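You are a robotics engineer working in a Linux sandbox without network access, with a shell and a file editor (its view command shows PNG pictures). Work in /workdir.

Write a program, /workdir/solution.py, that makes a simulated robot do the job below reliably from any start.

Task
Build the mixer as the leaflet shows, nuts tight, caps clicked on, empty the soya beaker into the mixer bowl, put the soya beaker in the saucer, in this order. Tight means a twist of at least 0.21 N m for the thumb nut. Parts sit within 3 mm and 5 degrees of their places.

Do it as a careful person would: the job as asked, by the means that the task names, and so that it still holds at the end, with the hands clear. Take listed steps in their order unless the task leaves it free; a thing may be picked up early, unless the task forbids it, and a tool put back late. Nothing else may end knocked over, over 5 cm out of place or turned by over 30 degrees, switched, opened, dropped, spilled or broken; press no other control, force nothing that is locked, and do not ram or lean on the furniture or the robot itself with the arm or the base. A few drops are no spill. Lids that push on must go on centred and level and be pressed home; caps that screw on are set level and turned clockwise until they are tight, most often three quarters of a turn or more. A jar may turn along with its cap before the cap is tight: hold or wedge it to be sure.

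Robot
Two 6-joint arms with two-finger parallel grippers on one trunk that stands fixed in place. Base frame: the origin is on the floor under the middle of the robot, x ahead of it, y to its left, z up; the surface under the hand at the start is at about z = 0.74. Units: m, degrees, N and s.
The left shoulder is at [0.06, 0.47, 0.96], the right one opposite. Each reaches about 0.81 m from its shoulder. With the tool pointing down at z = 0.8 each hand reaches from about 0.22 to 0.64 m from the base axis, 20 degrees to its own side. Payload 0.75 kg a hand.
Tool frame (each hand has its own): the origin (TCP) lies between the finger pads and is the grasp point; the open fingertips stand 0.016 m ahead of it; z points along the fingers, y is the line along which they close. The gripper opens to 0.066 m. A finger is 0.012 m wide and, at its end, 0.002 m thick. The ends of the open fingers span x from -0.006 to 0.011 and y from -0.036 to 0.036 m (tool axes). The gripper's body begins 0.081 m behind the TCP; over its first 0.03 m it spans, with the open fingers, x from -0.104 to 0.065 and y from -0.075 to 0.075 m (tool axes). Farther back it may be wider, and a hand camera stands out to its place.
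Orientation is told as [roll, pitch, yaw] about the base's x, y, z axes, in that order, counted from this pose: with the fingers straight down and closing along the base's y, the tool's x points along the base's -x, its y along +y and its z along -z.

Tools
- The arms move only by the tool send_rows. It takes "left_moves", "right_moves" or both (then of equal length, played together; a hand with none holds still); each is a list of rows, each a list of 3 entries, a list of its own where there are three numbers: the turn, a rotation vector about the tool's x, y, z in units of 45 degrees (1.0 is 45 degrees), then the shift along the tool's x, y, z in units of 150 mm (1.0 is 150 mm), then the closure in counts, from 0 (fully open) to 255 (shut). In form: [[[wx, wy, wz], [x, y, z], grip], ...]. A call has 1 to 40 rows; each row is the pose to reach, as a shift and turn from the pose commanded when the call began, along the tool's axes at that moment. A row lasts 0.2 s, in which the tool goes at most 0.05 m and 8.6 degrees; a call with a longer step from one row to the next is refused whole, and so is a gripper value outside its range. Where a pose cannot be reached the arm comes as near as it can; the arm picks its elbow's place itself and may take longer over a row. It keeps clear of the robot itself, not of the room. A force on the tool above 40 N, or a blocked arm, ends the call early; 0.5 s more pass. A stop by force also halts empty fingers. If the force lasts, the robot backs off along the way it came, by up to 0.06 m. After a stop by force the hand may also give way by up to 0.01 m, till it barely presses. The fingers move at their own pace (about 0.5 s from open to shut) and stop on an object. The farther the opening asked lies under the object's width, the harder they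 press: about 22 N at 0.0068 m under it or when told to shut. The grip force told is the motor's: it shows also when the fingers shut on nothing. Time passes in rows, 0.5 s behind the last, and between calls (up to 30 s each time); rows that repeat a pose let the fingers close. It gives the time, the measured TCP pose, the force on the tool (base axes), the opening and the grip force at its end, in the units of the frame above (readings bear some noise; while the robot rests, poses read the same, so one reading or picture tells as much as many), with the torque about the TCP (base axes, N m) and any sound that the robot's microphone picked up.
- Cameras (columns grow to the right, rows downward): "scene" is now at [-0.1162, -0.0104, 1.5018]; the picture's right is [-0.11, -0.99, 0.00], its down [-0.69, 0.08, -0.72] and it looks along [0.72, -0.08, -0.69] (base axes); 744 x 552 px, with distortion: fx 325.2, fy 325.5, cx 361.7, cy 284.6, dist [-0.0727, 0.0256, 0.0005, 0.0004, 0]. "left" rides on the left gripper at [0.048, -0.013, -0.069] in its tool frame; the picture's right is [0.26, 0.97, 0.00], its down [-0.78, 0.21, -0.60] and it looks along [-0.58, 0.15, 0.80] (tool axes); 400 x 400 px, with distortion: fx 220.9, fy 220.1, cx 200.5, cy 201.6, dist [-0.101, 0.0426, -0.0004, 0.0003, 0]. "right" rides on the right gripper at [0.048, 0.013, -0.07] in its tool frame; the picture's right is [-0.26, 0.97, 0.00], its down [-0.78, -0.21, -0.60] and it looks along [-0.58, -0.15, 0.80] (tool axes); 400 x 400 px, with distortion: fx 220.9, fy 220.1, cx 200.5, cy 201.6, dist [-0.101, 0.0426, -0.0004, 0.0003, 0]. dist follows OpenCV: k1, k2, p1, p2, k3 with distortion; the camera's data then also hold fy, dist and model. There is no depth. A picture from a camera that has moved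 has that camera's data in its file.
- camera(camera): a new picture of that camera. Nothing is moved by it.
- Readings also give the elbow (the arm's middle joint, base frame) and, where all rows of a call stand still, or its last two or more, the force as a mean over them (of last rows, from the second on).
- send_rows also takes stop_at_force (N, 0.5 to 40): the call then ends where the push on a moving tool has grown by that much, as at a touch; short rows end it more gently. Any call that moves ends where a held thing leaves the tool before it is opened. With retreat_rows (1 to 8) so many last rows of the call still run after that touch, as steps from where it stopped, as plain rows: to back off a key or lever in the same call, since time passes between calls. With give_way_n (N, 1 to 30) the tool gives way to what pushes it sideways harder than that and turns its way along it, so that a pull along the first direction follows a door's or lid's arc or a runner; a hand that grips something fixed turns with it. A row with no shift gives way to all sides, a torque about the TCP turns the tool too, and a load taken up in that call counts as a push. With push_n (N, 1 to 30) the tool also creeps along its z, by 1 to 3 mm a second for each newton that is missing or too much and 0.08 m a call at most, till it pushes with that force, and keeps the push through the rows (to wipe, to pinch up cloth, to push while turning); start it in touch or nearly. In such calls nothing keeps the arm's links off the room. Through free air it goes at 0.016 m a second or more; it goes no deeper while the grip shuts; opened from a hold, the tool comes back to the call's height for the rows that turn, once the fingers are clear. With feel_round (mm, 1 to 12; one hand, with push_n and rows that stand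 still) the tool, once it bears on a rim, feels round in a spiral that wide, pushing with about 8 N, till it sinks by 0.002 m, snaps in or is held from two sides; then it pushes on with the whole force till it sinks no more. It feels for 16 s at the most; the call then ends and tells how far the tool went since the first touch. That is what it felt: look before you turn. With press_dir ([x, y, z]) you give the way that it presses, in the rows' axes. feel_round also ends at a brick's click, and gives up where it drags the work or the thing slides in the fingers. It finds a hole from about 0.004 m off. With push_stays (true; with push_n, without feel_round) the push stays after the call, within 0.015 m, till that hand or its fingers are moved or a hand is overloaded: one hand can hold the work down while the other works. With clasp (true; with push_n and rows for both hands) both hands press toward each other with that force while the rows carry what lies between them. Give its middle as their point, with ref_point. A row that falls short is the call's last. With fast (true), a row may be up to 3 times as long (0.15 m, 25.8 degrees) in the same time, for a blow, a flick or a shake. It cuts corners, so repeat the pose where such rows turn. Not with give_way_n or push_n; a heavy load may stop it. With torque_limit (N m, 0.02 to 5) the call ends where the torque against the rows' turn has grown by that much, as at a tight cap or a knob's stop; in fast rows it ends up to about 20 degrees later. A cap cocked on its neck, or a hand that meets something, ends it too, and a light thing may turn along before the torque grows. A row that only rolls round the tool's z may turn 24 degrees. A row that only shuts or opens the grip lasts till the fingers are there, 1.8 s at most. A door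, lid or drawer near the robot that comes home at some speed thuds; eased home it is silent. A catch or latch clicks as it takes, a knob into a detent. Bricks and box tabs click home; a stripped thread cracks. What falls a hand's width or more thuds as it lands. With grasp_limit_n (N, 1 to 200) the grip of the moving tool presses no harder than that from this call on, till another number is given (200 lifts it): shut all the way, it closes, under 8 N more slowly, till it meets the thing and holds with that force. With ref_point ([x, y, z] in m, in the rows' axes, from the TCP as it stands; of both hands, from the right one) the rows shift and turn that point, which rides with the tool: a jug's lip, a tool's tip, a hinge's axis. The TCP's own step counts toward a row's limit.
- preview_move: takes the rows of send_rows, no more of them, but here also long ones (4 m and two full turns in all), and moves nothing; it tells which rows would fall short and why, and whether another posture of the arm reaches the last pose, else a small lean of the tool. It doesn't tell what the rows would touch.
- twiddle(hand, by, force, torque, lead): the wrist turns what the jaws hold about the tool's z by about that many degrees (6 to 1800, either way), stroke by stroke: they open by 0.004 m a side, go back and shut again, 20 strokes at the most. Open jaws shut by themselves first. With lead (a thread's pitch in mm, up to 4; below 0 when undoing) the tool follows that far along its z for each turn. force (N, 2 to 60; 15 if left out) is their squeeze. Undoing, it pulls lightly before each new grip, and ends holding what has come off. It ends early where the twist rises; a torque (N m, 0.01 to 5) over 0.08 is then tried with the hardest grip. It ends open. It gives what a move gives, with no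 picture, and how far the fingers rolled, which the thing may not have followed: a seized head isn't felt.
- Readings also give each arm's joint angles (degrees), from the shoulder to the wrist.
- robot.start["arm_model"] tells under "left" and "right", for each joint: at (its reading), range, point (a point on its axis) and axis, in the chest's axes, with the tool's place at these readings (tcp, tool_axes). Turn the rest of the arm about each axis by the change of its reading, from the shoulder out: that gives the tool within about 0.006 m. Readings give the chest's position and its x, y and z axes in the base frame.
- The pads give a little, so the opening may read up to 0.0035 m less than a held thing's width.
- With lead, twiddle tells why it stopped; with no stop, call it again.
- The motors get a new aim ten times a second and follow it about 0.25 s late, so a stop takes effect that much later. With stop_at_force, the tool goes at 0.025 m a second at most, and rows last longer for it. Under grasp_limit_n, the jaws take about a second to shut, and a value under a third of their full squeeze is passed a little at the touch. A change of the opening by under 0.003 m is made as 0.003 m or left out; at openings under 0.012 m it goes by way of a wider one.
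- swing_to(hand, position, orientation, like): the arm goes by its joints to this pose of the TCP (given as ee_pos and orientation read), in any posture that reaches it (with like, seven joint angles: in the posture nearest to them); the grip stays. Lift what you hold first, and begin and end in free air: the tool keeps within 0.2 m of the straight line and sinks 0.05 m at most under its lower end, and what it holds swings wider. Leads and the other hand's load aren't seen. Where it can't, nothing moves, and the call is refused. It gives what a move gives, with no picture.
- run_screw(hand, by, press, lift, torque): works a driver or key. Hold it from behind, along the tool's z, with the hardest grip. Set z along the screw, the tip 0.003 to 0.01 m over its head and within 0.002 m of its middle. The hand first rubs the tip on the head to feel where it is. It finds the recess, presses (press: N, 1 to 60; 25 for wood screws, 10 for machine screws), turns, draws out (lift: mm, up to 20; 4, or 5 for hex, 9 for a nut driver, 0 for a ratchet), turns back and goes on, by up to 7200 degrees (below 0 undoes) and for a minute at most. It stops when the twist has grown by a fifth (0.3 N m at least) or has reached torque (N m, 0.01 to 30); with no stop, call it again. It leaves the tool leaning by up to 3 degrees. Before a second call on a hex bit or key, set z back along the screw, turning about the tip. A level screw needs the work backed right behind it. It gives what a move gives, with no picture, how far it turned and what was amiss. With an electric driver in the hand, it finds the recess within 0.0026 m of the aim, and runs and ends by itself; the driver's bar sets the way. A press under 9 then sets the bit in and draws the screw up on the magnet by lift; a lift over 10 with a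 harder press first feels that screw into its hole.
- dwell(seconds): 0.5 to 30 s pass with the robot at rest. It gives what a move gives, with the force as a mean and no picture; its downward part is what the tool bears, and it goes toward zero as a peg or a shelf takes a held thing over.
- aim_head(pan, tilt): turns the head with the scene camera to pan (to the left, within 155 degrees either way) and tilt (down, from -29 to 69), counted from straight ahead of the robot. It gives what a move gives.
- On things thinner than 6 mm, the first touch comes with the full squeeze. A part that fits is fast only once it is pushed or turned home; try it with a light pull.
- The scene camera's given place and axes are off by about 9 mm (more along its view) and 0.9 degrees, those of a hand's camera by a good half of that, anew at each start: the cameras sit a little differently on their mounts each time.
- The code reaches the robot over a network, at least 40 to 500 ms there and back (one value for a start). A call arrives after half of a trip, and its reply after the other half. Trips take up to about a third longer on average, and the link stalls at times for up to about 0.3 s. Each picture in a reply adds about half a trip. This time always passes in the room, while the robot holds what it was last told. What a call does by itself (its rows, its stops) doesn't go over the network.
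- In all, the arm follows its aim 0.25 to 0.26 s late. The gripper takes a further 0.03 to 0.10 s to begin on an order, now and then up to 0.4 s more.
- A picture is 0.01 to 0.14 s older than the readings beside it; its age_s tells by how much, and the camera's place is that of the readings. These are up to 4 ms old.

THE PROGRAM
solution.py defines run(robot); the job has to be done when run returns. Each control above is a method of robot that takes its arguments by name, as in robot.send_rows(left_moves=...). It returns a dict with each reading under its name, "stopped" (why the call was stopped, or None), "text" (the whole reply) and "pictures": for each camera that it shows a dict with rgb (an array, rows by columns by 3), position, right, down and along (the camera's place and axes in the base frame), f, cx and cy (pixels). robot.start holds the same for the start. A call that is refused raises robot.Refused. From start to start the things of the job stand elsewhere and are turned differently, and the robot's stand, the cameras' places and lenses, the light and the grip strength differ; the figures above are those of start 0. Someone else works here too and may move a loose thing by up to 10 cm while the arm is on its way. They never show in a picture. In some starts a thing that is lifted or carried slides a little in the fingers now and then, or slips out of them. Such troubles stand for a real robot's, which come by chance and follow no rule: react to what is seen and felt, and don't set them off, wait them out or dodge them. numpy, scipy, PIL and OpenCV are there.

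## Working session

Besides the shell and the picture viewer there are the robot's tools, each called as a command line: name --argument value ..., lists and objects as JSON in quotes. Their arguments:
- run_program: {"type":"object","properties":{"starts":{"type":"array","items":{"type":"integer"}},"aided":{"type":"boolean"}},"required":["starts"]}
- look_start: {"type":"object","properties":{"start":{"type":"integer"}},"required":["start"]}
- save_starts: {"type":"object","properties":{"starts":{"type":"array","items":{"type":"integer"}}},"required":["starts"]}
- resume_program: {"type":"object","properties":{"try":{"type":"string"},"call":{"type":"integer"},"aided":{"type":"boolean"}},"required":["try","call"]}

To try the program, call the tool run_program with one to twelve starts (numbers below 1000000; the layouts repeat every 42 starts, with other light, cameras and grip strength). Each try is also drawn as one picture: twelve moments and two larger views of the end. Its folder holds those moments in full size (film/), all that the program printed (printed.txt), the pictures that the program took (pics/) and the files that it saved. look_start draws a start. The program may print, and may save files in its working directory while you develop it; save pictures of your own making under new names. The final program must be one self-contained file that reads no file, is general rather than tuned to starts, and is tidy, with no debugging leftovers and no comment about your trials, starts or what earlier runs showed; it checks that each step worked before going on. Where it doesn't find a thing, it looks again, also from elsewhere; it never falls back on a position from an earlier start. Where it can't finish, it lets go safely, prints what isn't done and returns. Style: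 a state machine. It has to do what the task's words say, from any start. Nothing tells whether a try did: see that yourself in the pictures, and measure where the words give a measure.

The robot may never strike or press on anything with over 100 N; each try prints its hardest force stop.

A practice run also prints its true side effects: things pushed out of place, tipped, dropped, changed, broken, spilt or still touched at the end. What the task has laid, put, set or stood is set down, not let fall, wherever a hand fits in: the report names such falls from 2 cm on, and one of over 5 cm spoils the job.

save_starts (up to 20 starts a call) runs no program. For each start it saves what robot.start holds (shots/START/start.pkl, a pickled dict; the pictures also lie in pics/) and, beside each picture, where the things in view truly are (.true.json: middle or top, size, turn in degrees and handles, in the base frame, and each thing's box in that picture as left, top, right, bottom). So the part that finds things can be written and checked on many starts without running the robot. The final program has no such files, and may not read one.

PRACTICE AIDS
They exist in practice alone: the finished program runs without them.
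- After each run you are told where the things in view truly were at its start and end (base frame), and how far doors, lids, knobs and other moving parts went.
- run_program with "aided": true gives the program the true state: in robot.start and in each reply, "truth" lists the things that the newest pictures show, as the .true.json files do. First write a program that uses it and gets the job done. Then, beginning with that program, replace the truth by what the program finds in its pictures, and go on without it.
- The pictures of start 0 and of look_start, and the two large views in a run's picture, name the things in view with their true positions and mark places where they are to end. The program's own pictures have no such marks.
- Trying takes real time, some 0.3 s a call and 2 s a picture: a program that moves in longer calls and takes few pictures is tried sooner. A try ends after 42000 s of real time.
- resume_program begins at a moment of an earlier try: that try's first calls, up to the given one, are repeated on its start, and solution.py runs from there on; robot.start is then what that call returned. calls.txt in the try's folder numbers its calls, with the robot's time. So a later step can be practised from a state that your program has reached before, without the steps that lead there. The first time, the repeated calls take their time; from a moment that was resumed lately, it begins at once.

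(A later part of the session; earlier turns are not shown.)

```bash
cd /workdir && cat src/a_geom.py src/b_shape.py
```

```text
import functools
import itertools
from collections import namedtuple

import cv2
import numpy as np
from scipy.spatial import ConvexHull
from scipy.spatial.transform import Rotation

# ---------------------------------------------------------------------------
# Geometry
# ---------------------------------------------------------------------------

MM = 1e-3
DEG = np.pi / 180
TABLE_Z = 0.74
UP = np.array([0.0, 0.0, 1.0])
TOOL_DOWN = np.diag([-1.0, 1.0, -1.0])


def unit(v):
    v = np.asarray(v, float)
    return v / np.maximum(np.linalg.norm(v, axis=-1, keepdims=True), 1e-12)


def norm(v):
    return float(np.linalg.norm(v))


def first(entry):
    return entry[0]


def wrap(angle, period=2 * np.pi):
    return (angle + period / 2) % period - period / 2


def cross(a, b):
    a, b = np.asarray(a), np.asarray(b)
    return a[..., [1, 2, 0]] * b[..., [2, 0, 1]] - a[..., [2, 0, 1]] * b[..., [1, 2, 0]]


def skew(v):
    return np.array([[0, -v[2], v[1]], [v[2], 0, -v[0]], [-v[1], v[0], 0]])


def rot_x(a):
    c, s = np.cos(a), np.sin(a)
    return np.array([[1, 0, 0], [0, c, -s], [0, s, c]])


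def rot_y(a):
    c, s = np.cos(a), np.sin(a)
    return np.array([[c, 0, s], [0, 1, 0], [-s, 0, c]])


def rot_z(a):
    c, s = np.cos(a), np.sin(a)
    return np.array([[c, -s, 0], [s, c, 0], [0, 0, 1]])


def rot_exp(w):
    return cv2.Rodrigues(np.asarray(w, float))[0]


def rot_log(R):
    return Rotation.from_matrix(R).as_rotvec()


def rot_between(a, b):
    """The smallest rotation that takes direction a to direction b."""
    a, b = unit(a), unit(b)
    return rot_exp(unit(cross(a, b)) * np.arctan2(norm(cross(a, b)), a @ b))


def angle_between(a, b):
    return float(np.arccos(np.clip(unit(a) @ unit(b), -1, 1)))


def heading(v):
    return float(np.arctan2(v[1], v[0]))


def pose(R=None, p=(0, 0, 0)):
    T = np.eye(4)
    if R is not None:
        T[:3, :3] = R
    T[:3, 3] = p
    return T


def inv(T):
    return pose(T[:3, :3].T, -T[:3, :3].T @ T[:3, 3])


def apply(T, points):
    return np.asarray(points) @ T[:3, :3].T + T[:3, 3]


def nudged(T, d):
    """T shifted by d[:3] and turned by d[3:] about its own origin, in its parent's axes."""
    return pose(rot_exp(d[3:]) @ T[:3, :3], T[:3, 3] + d[:3])


def pose_gap(A, B):
    """The nudge that takes B to A."""
    return np.r_[A[:3, 3] - B[:3, 3], rot_log(A[:3, :3] @ B[:3, :3].T)]


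def twist_map(R, origin):
    """Maps a nudge about origin, told in the axes R, to a twist about the base origin."""
    A = np.zeros((6, 6))
    A[:3, :3] = A[3:, 3:] = R
    A[:3, 3:] = skew(origin) @ R
    return A


# ---------------------------------------------------------------------------
# Shapes: unions of convex solids, with the edges that a camera can see
# ---------------------------------------------------------------------------

class Shape:
    """A rigid shape, built in millimetres from convex polyhedra and turned pieces."""

    def __init__(self, step=1.0):
        self.step = step
        self.pieces = []
        self.markings = []
        self.cones = []
        self.solids = []
        self.corners = []
        self.faces = []

    def _edge(self, points, tangent, n1, n2, material, bevel, crease):
        count = len(points)
        spacing = norm(points[1] - points[0]) if count > 1 else self.step
        self.pieces.append(np.column_stack(
            [points * MM] + [np.broadcast_to(v, (count, 3)) for v in (tangent, n1, n2)] +
            [np.full(count, v) for v in (spacing * MM, bevel * MM, MATERIALS.index(material),
                                         crease, len(self.pieces))]))

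    def _solid(self, points, hollow=False):
        hull = ConvexHull(points * MM)
        self.faces += list(hull.points[hull.simplices[(hull.equations[:, 2] < 0.99) | (not hollow)]])
        planes = hull.equations[np.unique(np.round(hull.equations, 5) + 0.0, axis=0, return_index=True)[1]]
        self.solids.append((planes[np.argsort(-planes[:, 2])], hollow))
        self.corners.append(points * MM)

    def hull(self, points, material, bevel=0.0, creases=False):
        points = np.array(points, float)
        self._solid(points)
        hull = ConvexHull(points)
        for i, (face, neighbours) in enumerate(zip(hull.simplices, hull.neighbors)):
            for k, j in enumerate(neighbours):
                n1, n2 = hull.equations[i, :3], hull.equations[j, :3]
                if material and j > i and n1 @ n2 < 0.995:
                    a, b = points[np.delete(face, k)]
                    count = max(2, int(norm(b - a) / self.step))
                    along = (np.arange(count) + 0.5)[:, None] / count
                    self._edge(a + along * (b - a), unit(b - a), n1, n2, material, bevel, creases)
        return self

    def box(self, x, y, z, material, **style):
        return self.hull([(a, b, c) for a in x for b in y for c in z], material, **style)

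    def turned(self, profile, material, x=0.0, bevel=0.0, creases=(), solid=True, hollow=False):
        """profile: (radius, z) points from the underside outwards, up and inwards again."""
        profile = np.array(profile, float)
        centre = np.array([x, 0.0, 0.0])
        sides = unit(np.diff(profile, axis=0)[:, ::-1] * [1, -1])
        for k in range(1, len(profile) - 1):
            r, z = profile[k]
            count = max(24, int(2 * np.pi * r / self.step))
            a = np.arange(count) * 2 * np.pi / count
            out = np.column_stack([np.cos(a), np.sin(a), 0 * a])
            n1, n2 = (out * s[0] + UP * s[1] for s in sides[k - 1:k + 1])
            self._edge(centre + out * r + UP * z, cross(UP, out), n1, n2, material, bevel, k in creases)
            if not solid:
                self.markings.append(len(self.pieces) - 1)
        for (low, high), side in zip(zip(profile, profile[1:]), sides):
            if side[0] > 0.3:
                self.cones.append((centre * MM, low * MM, high * MM, side, MATERIALS.index(material)))
        if solid:
            a = np.arange(16) * np.pi / 8
            self._solid(np.vstack([centre + np.column_stack([r * np.cos(a), r * np.sin(a), z + 0 * a])
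                                   for r, z in profile if r > 0]), hollow)
        return self

    def disc(self, radius, low, high, material, chamfer=(0, 0), **style):
        """An upright cylinder; chamfer is how much narrower its top is, and from how far down."""
        top = [(radius, high - chamfer[1]), (radius - chamfer[0], high)] if chamfer[0] else [(radius, high)]
        return self.turned([(0, low), (radius, low)] + top + [(0, high)], material, **style)

    def hole(self, radius, z, material, facing=1, x=0.0):
        """Marks the mouth of a round hole in a face that looks up (1) or down (-1)."""
        profile = [(radius + 3, z), (radius, z), (radius, z - 3 * facing)][::facing]
        return self.turned(profile, material, x=x, creases=(1,), solid=False)

    def square_hole(self, half, z, material):
        along = np.linspace(-0.8, 0.8, 10) * half
        for R in map(rot_z, np.arange(4) * np.pi / 2):
            points = np.column_stack([0 * along + half, along, 0 * along + z]) @ R.T
            self._edge(points, R[:, 1], UP, -R[:, 0], material, 0, True)
            self.markings.append(len(self.pieces) - 1)
        return self

    def finish(self):
        """Drops the edge samples that lie in the joints between solids."""
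        edges = np.vstack(self.pieces)
        keep = np.ones(len(edges), bool)
        for sign in (1, -1):
            probe = edges[:, :3] + sign * 0.4 * MM * (edges[:, 6:9] - edges[:, 9:12])
            for planes, hollow in self.solids:
                if not hollow:
                    keep &= (probe @ planes[:, :3].T + planes[:, 3]).max(1) > -0.1 * MM
        self.edges = edges[keep | np.isin(edges[:, 16], self.markings)]
        self.corners = np.vstack(self.corners)
        self.centre = (self.corners.min(0) + self.corners.max(0)) / 2
        self.radius = np.linalg.norm(self.corners - self.centre, axis=1).max()
        self.planes = np.vstack([planes for planes, _ in self.solids])
        self.first_planes = np.cumsum([0] + [len(planes) for planes, _ in self.solids[:-1]])
        return self

    def cloud(self):
        """Points all over the surface."""
        spacing = np.clip(self.radius / 18, 2.5 * MM, 12 * MM)
        points = []
        for a, b, c in self.faces:
            count = int(max(norm(a - b), norm(b - c), norm(c - a)) / spacing * 1.5) + 1
            u, v = np.mgrid[0:count + 1, 0:count + 1].reshape(2, -1, 1) / count
            points.append((a + u * (b - a) + v * (c - a))[(u + v)[:, 0] < 1.001])
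        points = np.vstack([self.corners] + points)
        return points[np.unique(np.round(points / spacing / [1, 1, 0.7]), axis=0, return_index=True)[1]]

    def distance(self, points, most):
        """A lower bound of how near the points (in its own frame) come, up to most."""
        near = ((points > self.corners.min(0) - most) & (points < self.corners.max(0) + most)).all(1)
        if not near.any():
            return most
        beyond = points[near] @ self.planes[:, :3].T + self.planes[:, 3]
        return min(most, np.maximum.reduceat(beyond, self.first_planes, axis=1).min())

    def outline(self, eye):
        """Edge samples that face the eye: point, tangent, outward, spacing, material, crease, id."""
        E = self.edges
        view = unit(eye - E[:, :3])
        f1, f2 = (view * E[:, 6:9]).sum(1), (view * E[:, 9:12]).sum(1)
        rim = f1 * f2 < 0
        crease = (np.minimum(f1, f2) > 0.2) & (E[:, 15] > 0)
        E, view, crease = E[rim | crease], view[rim | crease], crease[rim | crease]
        middle = E[:, 6:9] + E[:, 9:12]
        out = unit(cross(E[:, 3:6], view))
        out *= np.sign((out * middle).sum(1, keepdims=True))
        inset = middle / (1.05 + (E[:, 6:9] * E[:, 9:12]).sum(1, keepdims=True))
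        points = E[:, :3] + E[:, 13:14] * (np.where(crease[:, None], unit(middle), out) - inset)
        rows = [np.column_stack([points, E[:, 3:6], out, E[:, 12], E[:, 14], crease, E[:, 16]])]
        for k, (centre, low, high, side, material) in enumerate(self.cones):
            d = eye - centre
            cosine = (side @ low - side[1] * d[2]) / (side[0] * max(np.hypot(d[0], d[1]), 1e-6))
            if abs(cosine) < 0.99:
                count = max(1, int(norm(high - low) / (self.step * MM)))
                r, z = (low + (np.arange(count) + 0.5)[:, None] / count * (high - low)).T
                for a in heading(d) + np.arccos(cosine) * np.array([1, -1]):
                    radial = np.array([np.cos(a), np.sin(a), 0])
                    fixed = np.r_[UP * side[0] - radial * side[1], radial * side[0] + UP * side[1],
                                  norm(high - low) / count, material, 0, -1 - k]
                    rows.append(np.column_stack([centre + np.outer(r, radial) + np.outer(z, UP),
                                                 np.tile(fixed, (count, 1))]))
        return np.vstack(rows)

    def hides(self, eye, points, margin):
        """Which points the shape, grown by margin, hides from the eye (all in its own frame)."""
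        hidden = np.zeros(len(points), bool)
        ray = points - eye
        t = np.clip(ray @ (self.centre - eye) / (ray * ray).sum(1), 0, 1)
        near = np.linalg.norm(eye + t[:, None] * ray - self.centre, axis=1) < self.radius + abs(margin)
        if not near.any():
            return hidden
        for planes, hollow in self.solids:
            start = planes[:, :3] @ eye + planes[:, 3] - margin
            rate = ray[near] @ planes[:, :3].T
            t = -start / np.where(np.abs(rate) < 1e-12, 1e-12, rate)
            entry = np.where(rate < 0, t, -np.inf)
            leave = np.where(rate >= 0, t, np.inf).min(1)
            hit = np.maximum(entry.max(1), 0) < np.minimum(leave, 1)
            if hollow:
                hit &= ~((leave > 1) & ((entry.argmax(1) == 0) | (entry.max(1) < 0)))
            hidden[near] |= hit
        return hidden
```

```bash
cd /workdir && cat src/d_parts.py
```

```text
# ---------------------------------------------------------------------------
# The shapes of the hand and of the things of the job (millimetres)
# ---------------------------------------------------------------------------

POST_X, POST_TOP, PLATE_TOP, CRANK_PIN_X, HUB_WALL = 125, 137, 12, 70, 11.6
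QUARTERS = [rot_z(k * np.pi / 2) for k in range(4)]


def add_fingers(shape, gap_mm):
    """Both fingers in the tool frame; only the edges near the tips are exact."""
    tip = [(9.0, 0, 16), (-0.9, 0, 16), (9.0, 1.7, 16), (-0.9, 1.7, 16)]
    waist = [(16.8, 4.9, -30), (-17.2, 4.5, -30), (18.1, 22.1, -30), (-13, 22.1, -30)]
    knuckle = [(x, y, z) for x, z in ((17.5, -34), (23, -39), (25, -47), (23, -56), (16, -66), (-8, -40))
               for y in (0.1 * (16 - z), 42)]
    root = [(x, y, z) for x, z in ((16, -28), (-16.5, -28), (-28, -56), (-28, -85), (16, -85))
            for y in (0.1 * (16 - z), 21)]
    for side in (1, -1):
        for points, material in ((tip + waist, "black"), (knuckle, None), (root, None)):
            shape.hull([(x, side * (y + gap_mm / 2), z) for x, y, z in points], material)
    return shape


def finger_shape(gap):
    return add_fingers(Shape(0.5), gap / MM).finish()


@functools.cache
def hand_shape(gap_mm):
    """The fingers, and with some margin the camera, the gripper's body and the wrist."""
    shape = add_fingers(Shape(8.0), gap_mm)
    shape.box((30, 72), (-40, 40), (-110, -60), None)
    shape.box((-108, 70), (-80, 80), (-135, -76), None)
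    shape.box((-55, 55), (-55, 55), (-240, -130), None)
    return shape.finish()


def stand_shape():
    shape = Shape(1.5).box((-145, 145), (-75, 75), (2.2, 12.5), "green", bevel=2.0)
    ring = [(62.7, 11.5), (62.7, 17.5), (58, 17.5), (53.5, 12.5), (0, 12.5)]
    shape.turned(ring, "green", creases=(1, 2, 3), solid=False)
    for x in (-POST_X, POST_X):
        shape.disc(3.9, PLATE_TOP, POST_TOP, "steel", chamfer=(1, 2), x=x)
    return shape.finish()


def bowl_shape():
    wall = [(0, 0), (55.5, 0), (69, 18), (77.7, 36), (83.2, 54), (88, 72.5), (0, 72.5)]
    shape = Shape(1.5).turned(wall, "steel", creases=(5,), hollow=True).hole(86.4, 72.5, "steel")
    shape.turned([(66, 16), (58.5, 6), (0, 6)], "steel", creases=(1,), solid=False)
    return shape.turned([(3.6, 6), (3.6, 16), (2.6, 20), (0, 20)], "steel", solid=False).finish()


def paddle_shape():
    shape = Shape(0.8).disc(11, 0, 30.5, "white", chamfer=(1, 1))
    blade = np.array([(x, y, z) for y in (-1.45, 1.45) for x, z in ((5, 1), (49, 1), (57, 23.7), (5, 23.7))])
    for R in QUARTERS:
        shape.hull(blade @ R.T, "white")
    shape.disc(6, 30, 106, "steel", chamfer=(1, 1))
    shape.box((-4.1, 4.1), (-4.1, 4.1), (105.5, 122), "steel", creases=True)
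    return shape.disc(3.3, 121.5, 133, "steel", chamfer=(1, 2)).finish()


def sleeve_shape():
    return Shape(1.0).disc(9.8, 0, 95, "black").hole(4.4, 95, "black").hole(4.4, 0, "black", -1).finish()


def bridge_shape():
    shape = Shape(1.0).box((-POST_X, POST_X), (-14, 14), (0, 10), "green")
    shape.disc(20.9, 0, 10, "green").hole(10.6, 10, "green")
    for x in (-POST_X, POST_X):
        shape.disc(14, 0, 10, "green", x=x).hole(4.5, 10, "green", x=x)
    return shape.finish()


def bush_shape():
    shape = Shape(0.7).disc(9.9, 0, 10.5, "white", bevel=1.0).disc(15, 10, 20, "white", bevel=0.7, creases=(2,))
    return shape.hole(6.4, 20, "white").hole(6.4, 0, "white", -1).finish()


def nut_shape():
    shape = Shape(0.7).disc(13.7, 0, 14, "brass", bevel=1.5)
    return shape.hole(4.1, 14, "brass").hole(4.1, 0, "brass", -1).finish()


def crank_shape():
    shape = Shape(0.8).box((-12, 12), (-12, 12), (0, 12), "steel", creases=True, bevel=0.3)
    shape.box((11, 79), (-7.8, 7.8), (0, 11.7), "steel", creases=True, bevel=1.0)
    shape.disc(3.7, 11.5, 34, "steel", chamfer=(1, 2.5), x=CRANK_PIN_X)
    return shape.square_hole(4.5, 12, "steel").finish()


def cap_shape(radius, height, material):
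    return Shape(0.6).disc(radius, 0, height, material, chamfer=(2, 2)).hole(3.4, 0, material, -1).finish()


def beaker_shape():
    return Shape(1.0).turned([(0, 0), (23.7, 0), (27.9, 85), (0, 85)], "orange", creases=(2,), hollow=True).finish()


def saucer_shape():
    a = np.linspace(0, np.pi / 2, 5)
    corner = np.vstack([np.column_stack([23.4 + r * np.cos(a), 23.4 + r * np.sin(a), z + 0 * a])
                        for r, z in ((21.3, 0), (24, 11.5))])
    return Shape(1.0).hull(np.vstack([corner @ R.T for R in QUARTERS]), "blue").finish()


def board_shape():
    return Shape(1.5).box((-105, 105), (-55, 55), (0.5, 8), "wood").finish()


def leaflet_shape():
    wedge = [(x, y, z) for x, z in ((-90, 0), (100, 0), (45, 266)) for y in (-200, 200)]
    return Shape(3.0).hull(wedge, "white").finish()


# ---------------------------------------------------------------------------
# What is known of each kind of thing
# ---------------------------------------------------------------------------

# A place to pinch: the point and the closing line on the thing, the width there, how far ahead of the
# TCP the point is to lie, the leans of the tool about the closing line, and whether it will do only for
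# shifting the thing about the table.
Pinch = namedtuple("Pinch", "point closing width depth leans rough", defaults=[False])
ALL_ROUND = range(0, 360, 15)
ANY_LEAN = (0, -15, 15, -30, 30, -38, 38, -45, 45, -53, 53)
ACROSS = (90, 270)


def pinches(point, width, depth, headings=ALL_ROUND, leans=ANY_LEAN, rough=False):
    return [Pinch(np.array(point) * MM, rot_z(h * DEG)[:, 0], width * MM, depth * MM, leans, rough) for h in headings]


def end_pinches(length, depth):
    """By the two ends, for a short thing that lies on its side."""
    return [Pinch(UP * length / 2 * MM, UP * side, length * MM, depth * MM, ANY_LEAN, True) for side in (1, -1)]


def rim_pinches():
    """One finger inside the bowl's slanting wall and one outside."""
    return [Pinch(R @ [83 * MM, 0, 57 * MM], R @ unit([18.5, 0, -5]) * side, 2 * MM, 6 * MM, (0, -20, 20, -35, 35))
            for R in (rot_z(h * DEG) for h in ALL_ROUND) for side in (1, -1)]


class Kind:
    """period: the turn about its z after which it looks the same (0 if it is round)."""

    def __init__(self, shape, material, period, pinches=(), topples=False):
        self.shape, self.material, self.period = shape, material, period * DEG
        self.pinches, self.topples = pinches, topples

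    def alike(self, T):
        """The poses in which it looks the same as at T."""
        return [T @ pose(rot_z(a)) for a in np.arange(0, 2 * np.pi - 0.01, self.period or 15 * DEG)]


KINDS = {
    "stand": Kind(stand_shape(), "green", 180),
    "board": Kind(board_shape(), "wood", 180),
    "saucer": Kind(saucer_shape(), "blue", 90),
    "beaker": Kind(beaker_shape(), "orange", 0, pinches((0, 0, 68), 54.5, 4, leans=ANY_LEAN + (-62, 62))),
    "bridge": Kind(bridge_shape(), "green", 180,
                   pinches((0, 0, 5), 42, 13, ACROSS + (75, 105, 255, 285, 62, 118, 242, 298), (0, -12, 12, -24, 24)) +
                   [pinch for y in (-15, 15) for pinch in pinches((0, y, 5), HUB_WALL, 13, ACROSS, ANY_LEAN[:5], True)]),
    "leaflet": Kind(leaflet_shape(), "white", 360),
    "bowl": Kind(bowl_shape(), "steel", 0, rim_pinches()),
    "sleeve": Kind(sleeve_shape(), "black", 0, pinches((0, 0, 78), 19.6, 2) + pinches((0, 0, 62), 19.6, 2) +
                   pinches((0, 0, 62), 19.6, 11, ACROSS), True),
    "nut": Kind(nut_shape(), "brass", 0, pinches((0, 0, 7), 27.5, 12, leans=ANY_LEAN[:3]) +
                pinches((0, 0, 9), 27.5, 12, leans=ANY_LEAN[3:]) + end_pinches(14, 10), True),
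    "crank cap": Kind(cap_shape(10.6, 38, "red"), "red", 0, pinches((0, 0, 24), 21.2, 10) + end_pinches(38, 11), True),
    "shaft cap": Kind(cap_shape(9, 16, "black"), "black", 0, pinches((0, 0, 9), 18, 11) + end_pinches(16, 11), True),
    "paddle": Kind(paddle_shape(), "white", 90, pinches((0, 0, 96), 12, 2)),
    "crank": Kind(crank_shape(), "steel", 360,
                  pinches((0, 0, 7), 24, 12, ACROSS) + pinches((24, 0, 7), 15.6, 12, ACROSS) +
                  pinches((CRANK_PIN_X, 0, 23), 7.4, 9, rough=True)),
    "bush": Kind(bush_shape(), "white", 0, pinches((0, 0, 15.5), 30, 12) + end_pinches(20, 10), True),
}
PEG = Shape().disc(4.5, 0, 20, "wood").finish()
BARE_POST = Shape().disc(4, 0, POST_TOP, "steel").finish()
MIXER = (Shape().box((-145, 145), (-75, 75), (0, 13), "green").disc(88, 13, 87, "steel")
         .box((-139, 139), (-15, 15), (13, 137), "green").box((-82, 82), (-15, 15), (137, 180), "steel").finish())
```

```bash
cd /workdir && cat src/f_arm.py
```

```text
# ---------------------------------------------------------------------------
# The arms: kinematics, and moves that allow for the joints' play
# ---------------------------------------------------------------------------

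class Setback(Exception):
    """A step did not work as meant; the state machine decides how to go on."""


def orientation_matrix(roll_pitch_yaw):
    return Rotation.from_euler("xyz", roll_pitch_yaw, degrees=True).as_matrix() @ TOOL_DOWN


def raised(T, height):
    return T + np.outer([0, 0, height, 0], [0, 0, 0, 1])


def within(miss, allowed):
    return norm(miss[:2]) < allowed[0] and (np.abs(miss) < allowed).all()


class Arm:
    UPPER, CRANKED, FOREARM, HAND = 0.30585, 11.227 * DEG, 0.3, 0.1998
    LOWEST = np.radians([-120, -95, 14, -150, 18, -168])
    HIGHEST = np.radians([120, 66, 165, 150, 120, 168])
    EASY = np.radians([[-90, -60, 50, -60, 45, -110], [90, 50, 140, 60, 110, 110], [30, 20, 20, 60, 20, 50]])
    OFFSETS = np.radians([1.0, 0.4, 0.5, 2.6, 2.0, 2.6])
    WANDER = np.radians([0.04, 0.04, 0.06, 0.08, 0.08, 0.08])
    SCATTER = np.radians([0.09, 0.13, 0.18, 0.13, 0.16, 0.13])
    LEARNABLE = np.radians([[0.8, 1.8, 3.0, 2.0, 2.0, 1.5], [0.1, 0.5, 0.3, 0.12, 0.15, 0.12]]).T
    STIFFNESS = np.array([130, 180, 180, 35, 35, 7.4])
    OPENING = 0.066

    def __init__(self, robot, estimator, side):
        self.robot, self.estimator, self.side = robot, estimator, side
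        self.sign = 1 if side == "right" else -1
        self.shoulder = np.array([0.06, -0.47 * self.sign, 0.96])
        self.errors = np.zeros(15)
        self.index = estimator.enrol(self, np.diag(np.r_[self.OFFSETS, self.WANDER, 0.005, 0.005, 0.001] ** 2))
        self.q = None
        self.read(robot.start)
        self.command = self.q.copy()
        self.learnt, self.doubt = np.zeros((6, 2)), np.tile(np.diag([25.0, 0.5]), (6, 1, 1))
        self.grip, self.held, self.stopped, self.heard = 0, None, None, ""

    # Kinematics. Joint vectors are readings; poses are true ones, as far as the filter knows.

    def chain(self, q):
        """The nominal tool pose, and each joint's axis and a point on it."""
        turret = rot_z(q[0])
        elbow = self.shoulder + (turret @ rot_y(q[1] + self.CRANKED))[:, 2] * self.UPPER
        forearm = turret @ rot_y(q[1] + q[2])
        wrist = elbow + forearm[:, 2] * self.FOREARM
        rolled = forearm @ rot_z(q[3])
        R = rolled @ rot_y(q[4]) @ rot_z(q[5])
        axes = np.array([UP, turret[:, 1], turret[:, 1], forearm[:, 2], rolled[:, 1], R[:, 2]])
        points = np.array([self.shoulder, self.shoulder, elbow, wrist, wrist, wrist])
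        return pose(R, wrist + R[:, 2] * self.HAND), axes, points

    def inverse(self, T):
        """The nominal joint angles for a tool pose, or for an array of them."""
        w = T[..., :3, 3] - T[..., :3, 2] * self.HAND - self.shoulder
        a, b, d = self.UPPER, self.FOREARM, np.linalg.norm(w, axis=-1)
        lift = np.arccos(np.clip((a * a + d * d - b * b) / (2 * a * d), -1, 1))
        bend = np.arccos(np.clip((d * d - a * a - b * b) / (2 * a * b), -1, 1))
        q1, q2 = np.arctan2(w[..., 1], w[..., 0]), np.arccos(w[..., 2] / d) - lift - self.CRANKED
        q3 = bend + self.CRANKED
        c1, s1, c, s = (f(angle)[..., None] for angle in (q1, q2 + q3) for f in (np.cos, np.sin))
        outward, y = c1 * T[..., 0, :3] + s1 * T[..., 1, :3], c1 * T[..., 1, :3] - s1 * T[..., 0, :3]
        x, z = c * outward - s * T[..., 2, :3], s * outward + c * T[..., 2, :3]
        return np.stack([q1, q2, q3, np.arctan2(y[..., 2], x[..., 2]), np.arccos(np.clip(z[..., 2], -1, 1)),
                         np.arctan2(z[..., 1], -z[..., 0])], -1)

    def shift(self, step):
        self.errors += step

    def tool_at(self, q):
        T = self.chain(q + self.errors[:6] + self.errors[6:12])[0]
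        T[:3, 3] += self.errors[12:]
        return T

    @property
    def pose(self):
        return self.tool_at(self.q)

    def locate(self):
        _, axes, points = self.chain(self.q + self.errors[:6])
        twists = np.vstack([cross(points + self.errors[12:], axes).T, axes.T])
        J = self.estimator.locate()[1]
        J[:, self.index] = np.hstack([twists, twists, np.eye(6, 3)])
        return self.pose, J

    def readings_for(self, T):
        return self.inverse(T - pose(np.eye(3), self.errors[12:]) + np.eye(4)) - self.errors[:6] - self.errors[6:12]

    def solve(self, T, margin=0.0):
        """The readings at which the tool truly is at T, or None if it can't get there."""
        q = self.readings_for(T)
        return q if (q > self.LOWEST + margin).all() and (q < self.HIGHEST - margin).all() else None

    def strain(self, T):
        """How awkward tool poses are for the arm; infinite where they are out of reach."""
        q = self.readings_for(T)
        beyond = np.maximum(0, np.maximum(self.EASY[0] - q, q - self.EASY[1])) / self.EASY[2]
        reached = ((q > self.LOWEST + 4 * DEG) & (q < self.HIGHEST - 4 * DEG)).all(-1)
        return np.where(reached, (beyond ** 2).sum(-1), np.inf)

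    # Readings

    def note(self, T):
        """Takes in a read tool pose; the part of the arm's error that wanders fades with travel."""
        q = self.inverse(T)
        if self.q is not None:
            keep = np.exp(-norm(q - self.q) / (40 * DEG) - 0.01)
            wander = slice(self.index.start + 6, self.index.start + 12)
            self.errors[6:12] *= keep
            self.estimator.replace(wander, keep * np.eye(len(self.estimator.P))[wander])
            self.estimator.P[wander, wander] += (1 - keep ** 2) * np.diag(self.WANDER ** 2)
        self.q = q

    def read(self, reply):
        side = self.side
        self.read_pose = pose(orientation_matrix(reply[side + "_orientation"]), reply[side + "_ee_pos"])
        self.gap, self.force = reply[side + "_finger_gap"], np.array(reply[side + "_ft_force"])
        self.twist = self.read_pose[:3, 2] @ reply[side + "_ft_torque"]
        self.note(self.read_pose)
        return reply

    # Moves

    def play(self, q):
        """The middle and half the width of the band, counted from the command, in which the readings rest."""
        T, axes, points = self.chain(q)
        moment = 9 * (points[3] + T[:3, 2] * 0.085 - points)
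        moment[1:3] += 7.75 * (points[2] - points[1:3]) + 4 * (points[3] - points[1:3])
        load = (cross(moment, -UP) * axes).sum(1)
        sag = [0, 0.25, 0.4, 0, 0, 0] + load * [0, 0.14, 0, 0.45, 0.3, 0]
        half = [0.14, 0.5, 0.42, 0.15, 0.18, 0.15] + load * [0, 0.08, 0, 0, 0, 0]
        return sag * DEG + self.learnt[:, 0], half * DEG + self.learnt[:, 1]

    def learn_play(self, miss, sense, travel):
        """A small Kalman filter for each joint. The band's middle changes with the posture."""
        keep = np.exp(-travel / 0.25 - 0.002)
        self.doubt[:, 0, 0] += (1 - keep ** 2) * (25 - self.doubt[:, 0, 0])
        self.doubt[:, [0, 1], [1, 0]] *= keep
        dragged = (sense == 0) & (np.abs(miss) > 0.15 * DEG)
        sense = np.where(dragged, np.sign(miss), sense)
        h = np.column_stack([np.abs(sense), -sense])
        Ph = np.einsum("jab,jb->ja", self.doubt, h)
        gain = Ph / (1 + (h * Ph).sum(1, keepdims=True))
        self.doubt -= gain[:, :, None] * Ph[:, None]
        self.learnt = np.clip(self.learnt + gain * miss[:, None], -self.LEARNABLE, self.LEARNABLE)

    def commands_along(self, path):
        """Commands that make the readings follow path, where that ends, and which way each joint went last."""
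        commands, last, sense = [], self.q, np.zeros(6)
        for q in path:
            moving = np.abs(q - last) > 0.02 * DEG
            sense = np.where(moving, np.sign(q - last), sense)
            sag, half = self.play(q)
            if not commands:
                commands.append(last - sag + sense * half)
            last = np.where(moving, q, last)
            commands.append(last - sag + sense * half)
        return commands, last, sense

    def rows_for(self, commands):
        """Splits the commands into steps that a row may take."""
        steps, last = [], self.command
        for q in commands:
            count, load = 0, 1.0
            while load >= 1:
                count = int(max(count, 1) * load - 1e-9) + 1
                part = [last + (q - last) * k / count for k in range(count + 1)]
                tools = [self.chain(p)[0] for p in part]
                gaps = [pose_gap(a, b) for a, b in zip(tools, tools[1:])]
                turn = 8.3 * DEG if (q != last)[:5].any() else 23 * DEG
                load = max(max(norm(gap[:3]) / 0.048, norm(gap[3:]) / turn) for gap in gaps)
            steps += part[1:]
            last = q
        return steps

    def send(self, commands, **options):
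        """Plays joint commands; returns the last reply."""
        steps = self.rows_for(commands)
        while True:
            batch, steps = steps[:40], steps[40:]
            back = inv(self.chain(self.command)[0])
            rows = [[list(rot_log(D[:3, :3]) / (45 * DEG)), list(D[:3, 3] / 0.15), self.grip]
                    for D in (back @ self.chain(q)[0] for q in batch)]
            reply = self.read(self.robot.send_rows(**{self.side + "_moves": rows}, **options))
            self.command = batch[-1]
            self.heard += reply["text"].lower()
            self.stopped = reply["stopped"] or next((key for key in reply if "out of reach" in key), None)
            if self.stopped:
                self.command = self.q.copy()
            if self.stopped or not steps:
                return reply

    def follow(self, path, rest=3, contact=False, **options):
        """Moves along a path of readings and ends with the motors at ease. Free moves teach it the play."""
        travel = 0.4 * norm((path[-1] - self.q)[:5])
        if travel > 0.1:
            self.learnt[:, 0] *= 0.3
        commands, end, sense = self.commands_along(path)
        reply = self.send(commands + commands[-1:] * rest + [end - self.play(end)[0]], **options)
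        self.learn_play(*((0 * end, 0 * sense) if self.stopped or contact else (self.q - end, sense)), travel)
        return reply

    def ramp(self, command, rows, rest):
        return self.send([self.command + (command - self.command) * min(1, (k + 1) / rows) for k in range(rows + rest)])

    def relax(self, rows=1):
        """Takes the load off the motors where the arm stands."""
        return self.ramp(self.q - self.play(self.q)[0], rows, rows > 1)

    def bear(self, q, force, point):
        """Commands the posture q, and so far beyond it that a point of the tool pushes with the force."""
        torques = force @ self.levers(point)[:3]
        sag, half = self.play(q)
        return self.ramp(q - sag + np.clip(torques, -1, 1) * half + torques / self.STIFFNESS, 2, 2)

    def straight(self, goal, step=0.02, start=None):
        """Readings along the straight way to goal, or None."""
        start = self.pose if start is None else start
        gap = pose_gap(goal, start)
        count = int(max(norm(gap[:3]), norm(gap[3:]) * 0.2) / step) + 1
        path = [self.solve(nudged(start, gap * (k + 1) / count), -2 * DEG) for k in range(count)]
        if any(q is None for q in path):
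            return None
        return path if np.abs(np.diff([self.readings_for(start)] + path, axis=0)).max() < 30 * DEG else None

    def move(self, goal, step=0.02, **options):
        path = self.straight(goal, step)
        if path is None:
            raise Setback("a straight move is out of reach")
        return self.follow(path, **options)

    def levers(self, point):
        """How a point of the tool shifts, and how the tool turns, with each joint."""
        T, axes, points = self.chain(self.q + self.errors[:6])
        return np.vstack([cross(axes, apply(T, point) - points).T, axes.T])

    def miss(self, goal, point):
        return np.r_[apply(goal, point) - apply(self.pose, point), pose_gap(goal, self.pose)[3:]]

    def trim(self, miss, levers, allowed):
        """The change of readings that best makes up for a miss. Each joint that moves adds scatter."""
        miss, J = miss / allowed, levers / allowed[:, None]
        best = miss @ miss, np.zeros(6)
        for choice in range(1, 64):
            free, dq = [j for j in range(6) if choice >> j & 1], np.zeros(6)
            dq[free] = np.linalg.lstsq(J[:, free], miss, rcond=1e-3)[0]
            cost = norm(J @ dq - miss) ** 2 + 0.5 * norm((J * self.SCATTER)[:, free]) ** 2
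            if cost < best[0]:
                best = cost, dq
        return best[1]

    def settle(self, goal, point=(0, 0, 0), across=MM, along=2 * MM, lean=DEG, tries=5, hover=0.0):
        """Brings a point of the tool to its place in goal, or to where a dip by hover will take it there."""
        allowed = np.array([across, across, along, lean, lean, lean])
        for _ in range(tries):
            miss, levers = self.miss(goal, point), self.levers(point)
            if hover:
                shear = np.eye(6)
                shear[:2, 2] = -levers[:2, 1] / levers[2, 1]
                miss, levers = shear @ miss + np.eye(6)[2] * hover, shear @ levers
            dq = self.trim(miss, levers, allowed)
            if within(miss, allowed) or not dq.any():
                break
            self.follow([self.q + dq])
            if self.stopped:
                break

    def dip(self, point, depth):
        """Lowers a point of the tool by the shoulder alone, which bears lightly on whatever stops it."""
        step = -np.eye(6)[1] * depth / self.levers(point)[2, 1]
        self.follow([self.q + step / 2, self.q + step], 4, depth > 0)

    def set_grip(self, gap, rows=1, **options):
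        self.grip = int(np.clip(round(255 * (1 - gap / self.OPENING)), 0, 255))
        return self.send([self.command] * rows, **options)

    def swing(self, T):
        """A long move through free air that also puts the command at a known place."""
        angles = Rotation.from_matrix(T[:3, :3] @ TOOL_DOWN).as_euler("xyz", degrees=True)
        self.read(self.robot.swing_to(hand=self.side, position=list(T[:3, 3]), orientation=list(angles)))
        self.command = self.inverse(T)
```

```bash
cd /workdir && cat src/g_sight.py src/h_world.py src/h_x_find.py
```

```text
# ---------------------------------------------------------------------------
# Cameras, and what their pictures tell the filter
# ---------------------------------------------------------------------------

def in_work_area(points):
    x, y = points[..., 0], points[..., 1]
    return (x > 0.2) & (x < 0.86) & (y > -0.74) & (y < 0.5)


class View(Picture):
    """A picture from a hand's camera, with the arm's readings at that moment."""

    def __init__(self, camera, data):
        super().__init__(data)
        self.camera = camera
        camera.parent.note(self.given_pose @ inv(camera.given_mount))
        self.q, self.gap = camera.parent.q, camera.parent.gap
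        self.grid = np.mgrid[0:self.height:2, 0:self.width:2][::-1].reshape(2, -1).T
        self.far = self.rays(self.grid + 0.5) * 2
        self.silhouettes = {}
        self.cover_fingers()

    @property
    def pose(self):
        return self.camera.parent.tool_at(self.q) @ self.camera.local

    def locate(self):
        arm = self.camera.parent
        now, arm.q = arm.q, self.q
        located = self.camera.locate()
        arm.q = now
        return located

    def on_plane(self, pixels, height):
        """Where the pixels' rays meet a level plane; far outside the room if they don't."""
        T = self.pose
        rays = self.rays(pixels) @ T[:3, :3].T
        return T[:3, 3] + rays * ((height - T[2, 3]) / np.minimum(rays[:, 2:], -1e-6))

    def pixels_of(self, points):
        """Where points of the base frame fall in the picture, and which of them do."""
        points = apply(inv(self.pose), points)
        pixels = self.project(points)
        return pixels, (points[..., 2] > 0.03) & self.shows(pixels)

    def silhouette(self, shape, T, margin=0.0):
        """The pixels that a shape at T, in the camera's frame, covers."""
        back = inv(T)
        mask = shape.hides(back[:3, 3], apply(back, self.far), margin).reshape(self.height // 2, -1)
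        return mask.repeat(2, 0).repeat(2, 1)

    def cover_fingers(self):
        mask = self.silhouette(finger_shape(self.gap), inv(self.camera.local)).astype(np.uint8)
        self.covered, self.cache = cv2.dilate(mask, cv2.getStructuringElement(cv2.MORPH_ELLIPSE, (7, 7))), {}


class Camera(Frame):
    def __init__(self, arm):
        self.given_mount = inv(arm.read_pose) @ Picture(self.fetch(arm)).given_pose
        axes = np.kron(np.eye(2), self.given_mount[:3, :3])
        super().__init__(arm.estimator, arm, self.given_mount, axes @ variances([3.5, 3.5, 7.0], 0.4) @ axes.T)
        self.table_colours = []

    @staticmethod
    def fetch(arm):
        return arm.robot.camera(camera=arm.side)["pictures"][arm.side]

    def shoot(self):
        view = View(self, self.fetch(self.parent))
        view.balance(self.table_colour(view))
        return view

    def table_colour(self, view):
        """The commonest colour in the work area, checked against earlier pictures."""
        pixels = view.grid[::3]
        pixels = pixels[in_work_area(view.on_plane(pixels, TABLE_Z)) & view.shows(pixels)]
        logs = np.log(view.rgb[pixels[:, 1], pixels[:, 0]] + 2)
        logs = logs[logs.mean(1) > np.log(35)]
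        guess = np.median(self.table_colours or logs, axis=0)
        for _ in range(3):
            alike = logs[(np.abs(np.diff(logs - guess, axis=1)).max(1) < 0.09)]
            if len(alike) < 300:
                break
            guess = np.median(alike, axis=0)
        else:
            self.table_colours.append(guess)
        return np.exp((guess + np.median(self.table_colours or [guess], axis=0)) / 2)

    def calibrate(self):
        """Fixes the camera's mount by where the fingers show."""
        view = self.shoot()
        view.covered[:] = 0
        T, A = relative(self.parent, self)
        fit = Fit(view, finger_shape(view.gap), T, self.estimator.spread(A) + variances(0.3, 0.05))
        if fit.support > 0.7:
            self.estimator.correct(A, fit.information, fit.pull + fit.information @ pose_gap(fit.pose, T))
        return fit.support > 0.7


class Thing(Frame):
    """A thing of the job. It lies about (its parent is the base), is held, or sits in the mixer."""

    def __init__(self, world, name):
        super().__init__(world.estimator, world.estimator, np.eye(4), np.zeros((6, 6)))
        self.world, self.name = world, name
        self.known, self.examined, self.missed = False, False, 0

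    @property
    def kind(self):
        return KINDS[self.name]

    @property
    def shape(self):
        return self.kind.shape

    @property
    def loose(self):
        return self.parent is self.estimator

    @property
    def held(self):
        return isinstance(self.parent, Arm)

    @property
    def middle(self):
        return apply(self.pose, self.shape.centre)

    def slack(self):
        """How it may have shifted unnoticed, in its parent's axes."""
        if self.loose:
            return variances([1.5, 1.5, 0.1], [0.05, 0.05, 1.0])
        if not self.held:
            return variances([0.5, 0.5, 1.0], [0.3, 0.3, 1.0])
        A = np.eye(6)
        A[:3, 3:] = skew([0, 0, 8 * MM] - self.local[:3, 3])
        slide = np.r_[self.parent.pose[2, :3] * [1, 0, 1], 0, 0, 0] * 1.5 * MM
        return A @ variances([0.5, 0.2, 0.5], [0.6, 1.3, 0.6]) @ A.T + np.outer(slide, slide)


def blockers_for(thing, viewpoint):
    """The other things that may stand in the way of seeing thing, in the camera's frame."""
    back = inv(viewpoint)
    target = apply(back, thing.middle)
    blockers = []
    for other in thing.world.things:
        if other is not thing and other.known:
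            T = back @ other.pose
            centre = apply(T, other.shape.centre)
            along = np.clip(centre @ target / (target @ target), 0, 1)
            if norm(centre - along * target) < other.shape.radius + thing.shape.radius:
                blockers.append((other.shape, T, 0.8 * MM))
    return blockers


def observe(picture, thing, wanted=True):
    """Fits a thing in a picture and tells the filter. Returns True, False, or None if it is out of view."""
    estimator = thing.estimator
    T, A = relative(thing, picture)
    slack = A[:, thing.index] @ thing.slack() @ A[:, thing.index].T
    blockers = blockers_for(thing, picture.pose)
    fit = Fit(picture, thing.shape, T, estimator.spread(A) + slack, blockers)
    if fit.length < 25:
        return None
    for seed in range(1, 5):
        if wanted and fit.support < 0.7:
            wide = Fit(picture, thing.shape, T, estimator.spread(A) + 4 * seed * slack, blockers, seed)
            fit = wide if wide.support > fit.support + 0.08 and wide.length > 0.7 * fit.length else fit
    if fit.support < 0.45 or fit.surprise > 5:
        thing.missed += 1
        return False
    H = fit.information
    pull = fit.pull + H @ pose_gap(fit.pose, T)
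    for share in (0.3 if thing.held else 0.002, 1, 4, 12):
        thing.loosen(thing.slack() * share)
        if pull @ np.linalg.pinv(H + H @ estimator.spread(A) @ H, rcond=1e-10) @ pull < 25:
            break
    estimator.correct(A, H, pull)
    thing.missed = 0
    return True
# ---------------------------------------------------------------------------
# The table and what stands on it
# ---------------------------------------------------------------------------

CELL = 4 * MM
CELLS = np.mgrid[0.14:0.92:CELL, -0.78:0.54:CELL].transpose(1, 2, 0)


def read_map(image, points):
    """The values of a map over CELLS at a table of points."""
    return sample(image.astype(np.float32), ((points[..., :2] - CELLS[0, 0]) / CELL)[..., ::-1])


class Obstacles:
    FAR = 0.03

    def __init__(self, bodies, wall):
        self.wall, self.clouds = wall, []
        for body in bodies:
            self.add(*body)

    def add(self, shape, T):
        self.clouds.append((apply(T, shape.centre), shape.radius, apply(T, shape.cloud)))

    def clearance(self, shape, T):
        """How near a shape at T comes to the table, the wall at its right or any of the things."""
        centre, back, low = apply(T, shape.centre), inv(T), apply(T, shape.corners).min(0)
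        least = min(self.FAR, low[2] - TABLE_Z, low[1] - self.wall)
        for middle, radius, cloud in self.clouds:
            if norm(middle - centre) < radius + shape.radius + least:
                least = shape.distance(apply(back, cloud), least)
        return least


class World:
    SUPPORTS = {"board": 8 * MM, "stand": PLATE_TOP * MM}

    def __init__(self):
        self.estimator = Estimator()
        self.things = [Thing(self, name) for name in KINDS for _ in range(1 + (name in ("sleeve", "nut")))]
        self.table = np.array([[0.17, -0.74], [0.9, 0.47]])
        self.wall = -0.64
        self.pegs, self.reserved = [], []

    def all(self, name):
        return [thing for thing in self.things if thing.name == name]

    def __getitem__(self, name):
        return self.all(name)[0]

    def standing(self, *but):
        return [thing for thing in self.things if thing.known and not thing.held and thing not in but]

    def obstacles(self, *but, foresee=False):
        """With foresee, also the room that is kept for the mixer."""
        bodies = [(thing.shape, thing.pose) for thing in self.standing(*but)]
        return Obstacles(bodies + self.pegs + self.reserved * foresee, self.wall)

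    def room_map(self, *but):
        """For each cell of the table, how far it is to the nearest thing or edge."""
        free = self.on_table(CELLS).astype(np.uint8)
        for _, _, cloud in self.obstacles(*but, foresee=True).clouds:
            outline = cv2.convexHull(np.round((cloud[:, 1::-1] - CELLS[0, 0, ::-1]) / CELL).astype(np.int32))
            cv2.fillConvexPoly(free, outline, 0)
        return cv2.distanceTransform(free, cv2.DIST_L2, 5) * CELL

    def on_table(self, points, margin=0.0):
        return ((points[..., :2] > self.table[0] + margin) & (points[..., :2] < self.table[1] - margin)).all(-1)

    def floor_at(self, xy):
        """The height on which a thing would rest there."""
        for name, height in self.SUPPORTS.items():
            base = self[name]
            inside = np.abs(apply(inv(base.pose), np.r_[xy[:2], TABLE_Z])[:2]) < base.shape.corners.max(0)[:2]
            if base.known and inside.all():
                return TABLE_Z + height
        return TABLE_Z


def resting_pose(shape, R, xy, floor):
    """The pose in which a shape, turned by R, rests on the floor with its middle over xy."""
    return pose(R, np.r_[xy - (R @ shape.centre)[:2], floor - min(0, (shape.corners @ R[2]).min())])
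# ---------------------------------------------------------------------------
# Finding things in a set of views
# ---------------------------------------------------------------------------

PALE = ("white", "steel")
ON_ITS_SIDE, UPSIDE_DOWN = rot_y(np.pi / 2), rot_y(np.pi)


def mosaic(views, height, measure):
    """The mean over the views, on a level plane, of an image that measure makes with a mask of its valid pixels."""
    points = np.dstack([CELLS, np.full(CELLS.shape[:2], height)])
    total, count = 0.0, 0.3
    for view in views:
        pixels, shown = view.pixels_of(points)
        image, valid = (sample(x.astype(np.float32), pixels) for x in measure(view))
        total, count = total + shown * valid * image, count + shown * valid
    return total / count


def explained(view, world, material):
    """The pixels that known things account for. Other materials may still show on the flat supports."""
    mask, back = np.zeros((view.height, view.width), bool), inv(view.pose)
    for thing in world.things:
        if thing.known:
            T = back @ thing.pose
            drawn, inside = view.silhouettes.get(thing, (None, None))
            if drawn is None or np.abs(drawn - T).max() > 0.003:
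                inside = view.silhouette(thing.shape, T, 2.5 * MM)
                view.silhouettes[thing] = T, inside
            if thing.name in world.SUPPORTS and material != thing.kind.material:
                inside = inside & ~cv2.erode(inside.astype(np.uint8), np.ones((9, 9))).astype(bool)
            mask |= inside
    return mask


def measure_table(world, views):
    """Finds the table's front and right edges as long straight lines with a plain surface beside them."""
    lines = mosaic(views, TABLE_Z, lambda view: (view.busy, ~explained(view, world, "white")))
    for axis, places, along in ((0, np.arange(0.15, 0.35, 0.002), np.arange(-0.55, 0.4, 0.01)),
                                (1, np.arange(-0.76, -0.54, 0.002), np.arange(0.32, 0.7, 0.005))):
        best = 0.0
        for slant in np.arange(-3, 3.1, 0.5) * DEG:
            across = places[:, None] + (along - along.mean()) * slant
            points = np.dstack(np.broadcast_arrays(across, along)[::1 - 2 * axis])
            strength = read_map(lines, points).mean(1)
            drop = strength[:-10] / (np.convolve(strength, np.ones(7) / 7, "valid")[4:] + 0.1)
            if drop.max() > best:
                best, world.table[0, axis] = drop.max(), across[drop.argmax()].max()
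    world.wall = world.table[0, 1] - 0.033


def hints(thing, views, most):
    """Places where the views show the thing's colour, or for a pale thing any edges, that nothing accounts for."""
    kind, world = thing.kind, thing.world

    def measure(view):
        image = view.busy if kind.material in PALE else view.looks(MATERIALS.index(kind.material))
        valid = ~explained(view, world, kind.material)
        return image * valid, 0.3 + 0.7 * valid

    size = np.hypot(*np.ptp(kind.shape.corners, axis=0)[:2]) / 2
    height = np.median(kind.shape.cloud[:, 2]) + TABLE_Z
    evidence = mosaic(views, height, measure) * world.on_table(CELLS, 4 * MM)
    evidence = blur(evidence.astype(np.float32), 0.45 * size / CELL)
    for _ in range(most):
        peak = np.unravel_index(evidence.argmax(), evidence.shape)
        if evidence[peak] < 0.025:
            return
        yield CELLS[peak]
        evidence[np.linalg.norm(CELLS - CELLS[peak], axis=2) < max(0.9 * size, 0.018)] = 0


def best_views(thing, views):
    """The views that show the thing, those that show it largest and most complete first."""
    points = apply(thing.pose, thing.shape.cloud[::5])
    sizes = []
    for view in views:
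        shown, back = view.pixels_of(points)[1], inv(view.pose)
        for shape, T, _ in blockers_for(thing, view.pose):
            shown[shown] = ~shape.hides(inv(T)[:3, 3], apply(inv(T) @ back, points[shown]), -2 * MM)
        sizes.append(shown.mean() ** 2 * (shown.mean() > 0.1) / norm(apply(back, thing.middle)))
    return [views[k] for k in np.argsort(sizes)[::-1] if sizes[k] > 0]


def trial_fit(view, thing, T, covariance):
    """Fits the thing near T without telling the filter. Returns the fit, and the pose on its support."""
    thing.reset(thing.estimator, T, covariance)
    seen_at, A = relative(thing, view)
    spread = thing.estimator.spread(A)
    fit = Fit(view, thing.shape, seen_at, spread, blockers_for(thing, view.pose))
    share = covariance @ A[:, thing.index].T @ np.linalg.inv(spread)
    return fit, nudged(T, share @ pose_gap(fit.pose, seen_at))


def merit(fit, kind):
    """How well a fit bears the thing out: by its edges, and by its colour unless it is pale."""
    return fit.support * (1 if kind.material in PALE else 0.5 + 0.5 * soft(fit.likeness, 0.1, 0.6))


def borne_out(thing, T, views):
    """The mean merit of a pose in the views, where a single view counts for less, and the pose made better."""
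    total, weight, reach = 0.0, 2.0, 3 + 0.02 * thing.shape.radius / MM
    for view in views:
        fit, fitted = trial_fit(view, thing, T, variances([reach, reach, 0.2], [0.05, 0.05, 4]))
        total, weight = total + merit(fit, thing.kind) * np.sqrt(fit.length), weight + np.sqrt(fit.length)
        T = fitted if fit.support > 0.6 else T
    return total / weight, T


def turns_to_try(thing):
    """The ways it may rest, each with the doubt in its heading."""
    kind = thing.kind
    headings = (-15, 0, 15) if thing.name == "leaflet" else range(0, round(kind.period / DEG) or 1, 30)
    turns = [(rot_z(yaw * DEG), 14 if kind.period else 0.05) for yaw in headings]
    return turns + [(rot_z(yaw * DEG) @ ON_ITS_SIDE, 14) for yaw in range(0, 180, 30) if kind.topples]


def at_rest(thing, R, xy):
    return resting_pose(thing.shape, R, xy, thing.world.floor_at(xy))


def find(thing, views, enough=0.55):
    """Looks for a thing all over the views, and tells the filter where it is. True if it is found."""
    kind, shape, estimator = thing.kind, thing.shape, thing.estimator
    last, reach = thing.pose, 3 + 0.2 * shape.radius / MM
    thing.known, best = False, (0.0, None)
    for xy in hints(thing, views, 6):
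        thing.reset(estimator, at_rest(thing, np.eye(3), xy), np.zeros((6, 6)))
        showing, tried = best_views(thing, views)[:4], []
        for view, (R, yaw) in itertools.product(showing[:2], turns_to_try(thing)):
            fit, T = trial_fit(view, thing, at_rest(thing, R, xy), variances([reach, reach, 0.2], [0.05, 0.05, yaw]))
            tried.append((merit(fit, kind), at_rest(thing, T[:3, :3], apply(T, shape.centre)[:2])))
        for _, T in sorted(tried, key=first, reverse=True)[:3]:
            best = max(best, borne_out(thing, T, showing), key=first)
        if best[0] > (0.62 if shape.radius > 0.1 else 0.72):
            break
    thing.merit, thing.examined = best[0], False
    thing.reset(estimator, best[1] if best[0] > enough else last, variances([reach / 2, reach / 2, 0.2], [0.05, 0.05, 5]))
    if best[0] > enough:
        thing.known = thing.name == "leaflet" or any([observe(view, thing) for view in best_views(thing, views)])
    return thing.known


def hole_evidence(view, thing, T):
    """Above zero if the end of a cap that faces the camera is dark or plain in the middle as it should be at T."""
    ring = np.array([rot_z(a * DEG)[:, 0] for a in range(0, 360, 30)])
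    toward = unit(apply(inv(T), [0, 0, 0]) - thing.shape.centre)[2]
    end = UP * thing.shape.corners[:, 2].max() * (toward > 0)
    pixels = view.project(apply(T, np.array([end + ring * 1.2 * MM, end + ring * 5.8 * MM])))
    inner, outer = np.median(sample(view.level, pixels).sum(2), axis=1)
    dark = 2 * soft(inner / outer, 0.9, 0.65) - 1
    return soft(abs(toward), 0.25, 0.45) * view.shows(pixels).all() * dark * -np.sign(toward)


def make_out(thing, views):
    """Decides from close views which way up a thing is and whether it leans. False if it isn't there."""
    kind, shape, start, middle = thing.kind, thing.shape, thing.pose, thing.middle
    leans = [np.eye(3)] + [rot_exp(rot_z(a * DEG)[:, 0] * 25 * DEG) for a in range(0, 360, 60)]
    tried = []
    for lean, flip in itertools.product(leans, (np.eye(3), UPSIDE_DOWN)):
        R, score = lean @ start[:3, :3] @ flip, 0.0
        T = pose(R, middle - R @ shape.centre)
        for view, doubt in zip(views * 2, (12, 6, 3, 3)):
            fit, T = trial_fit(view, thing, T, variances([doubt / 4, doubt / 4, 1.5], doubt))
            if doubt == 3:
                score += (merit(fit, kind) + 0.3 * ("cap" in thing.name) * hole_evidence(view, thing, fit.pose)) / 2
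        tried.append((score - 0.04 * soft(leaning(T), 5 * DEG, 12 * DEG), T))
    score, T = max(tried, key=first)
    if thing.name in ("nut", "sleeve") and T[2, 2] < 0:
        T = T @ pose(UPSIDE_DOWN, 2 * shape.centre)
    doubt = variances([2, 2, 1.5], 3)
    if leaning(T) < 7 * DEG:
        level = T[:3, 2] * ([0, 0, 1] if abs(T[2, 2]) > 0.5 else [1, 1, 0])
        T = at_rest(thing, rot_between(T[:3, 2], level) @ T[:3, :3], apply(T, shape.centre)[:2])
        doubt = variances([2, 2, 0.2], [0.05, 0.05, 4])
    thing.reset(thing.estimator, T, doubt)
    thing.merit = score
    thing.known = thing.examined = score > 0.55 and any([observe(view, thing) for view in views])
    return thing.known


def leaning(T):
    """How far a round thing is from standing on an end or lying on its side."""
    return abs(wrap(angle_between(T[:3, 2], UP), np.pi / 2))
```

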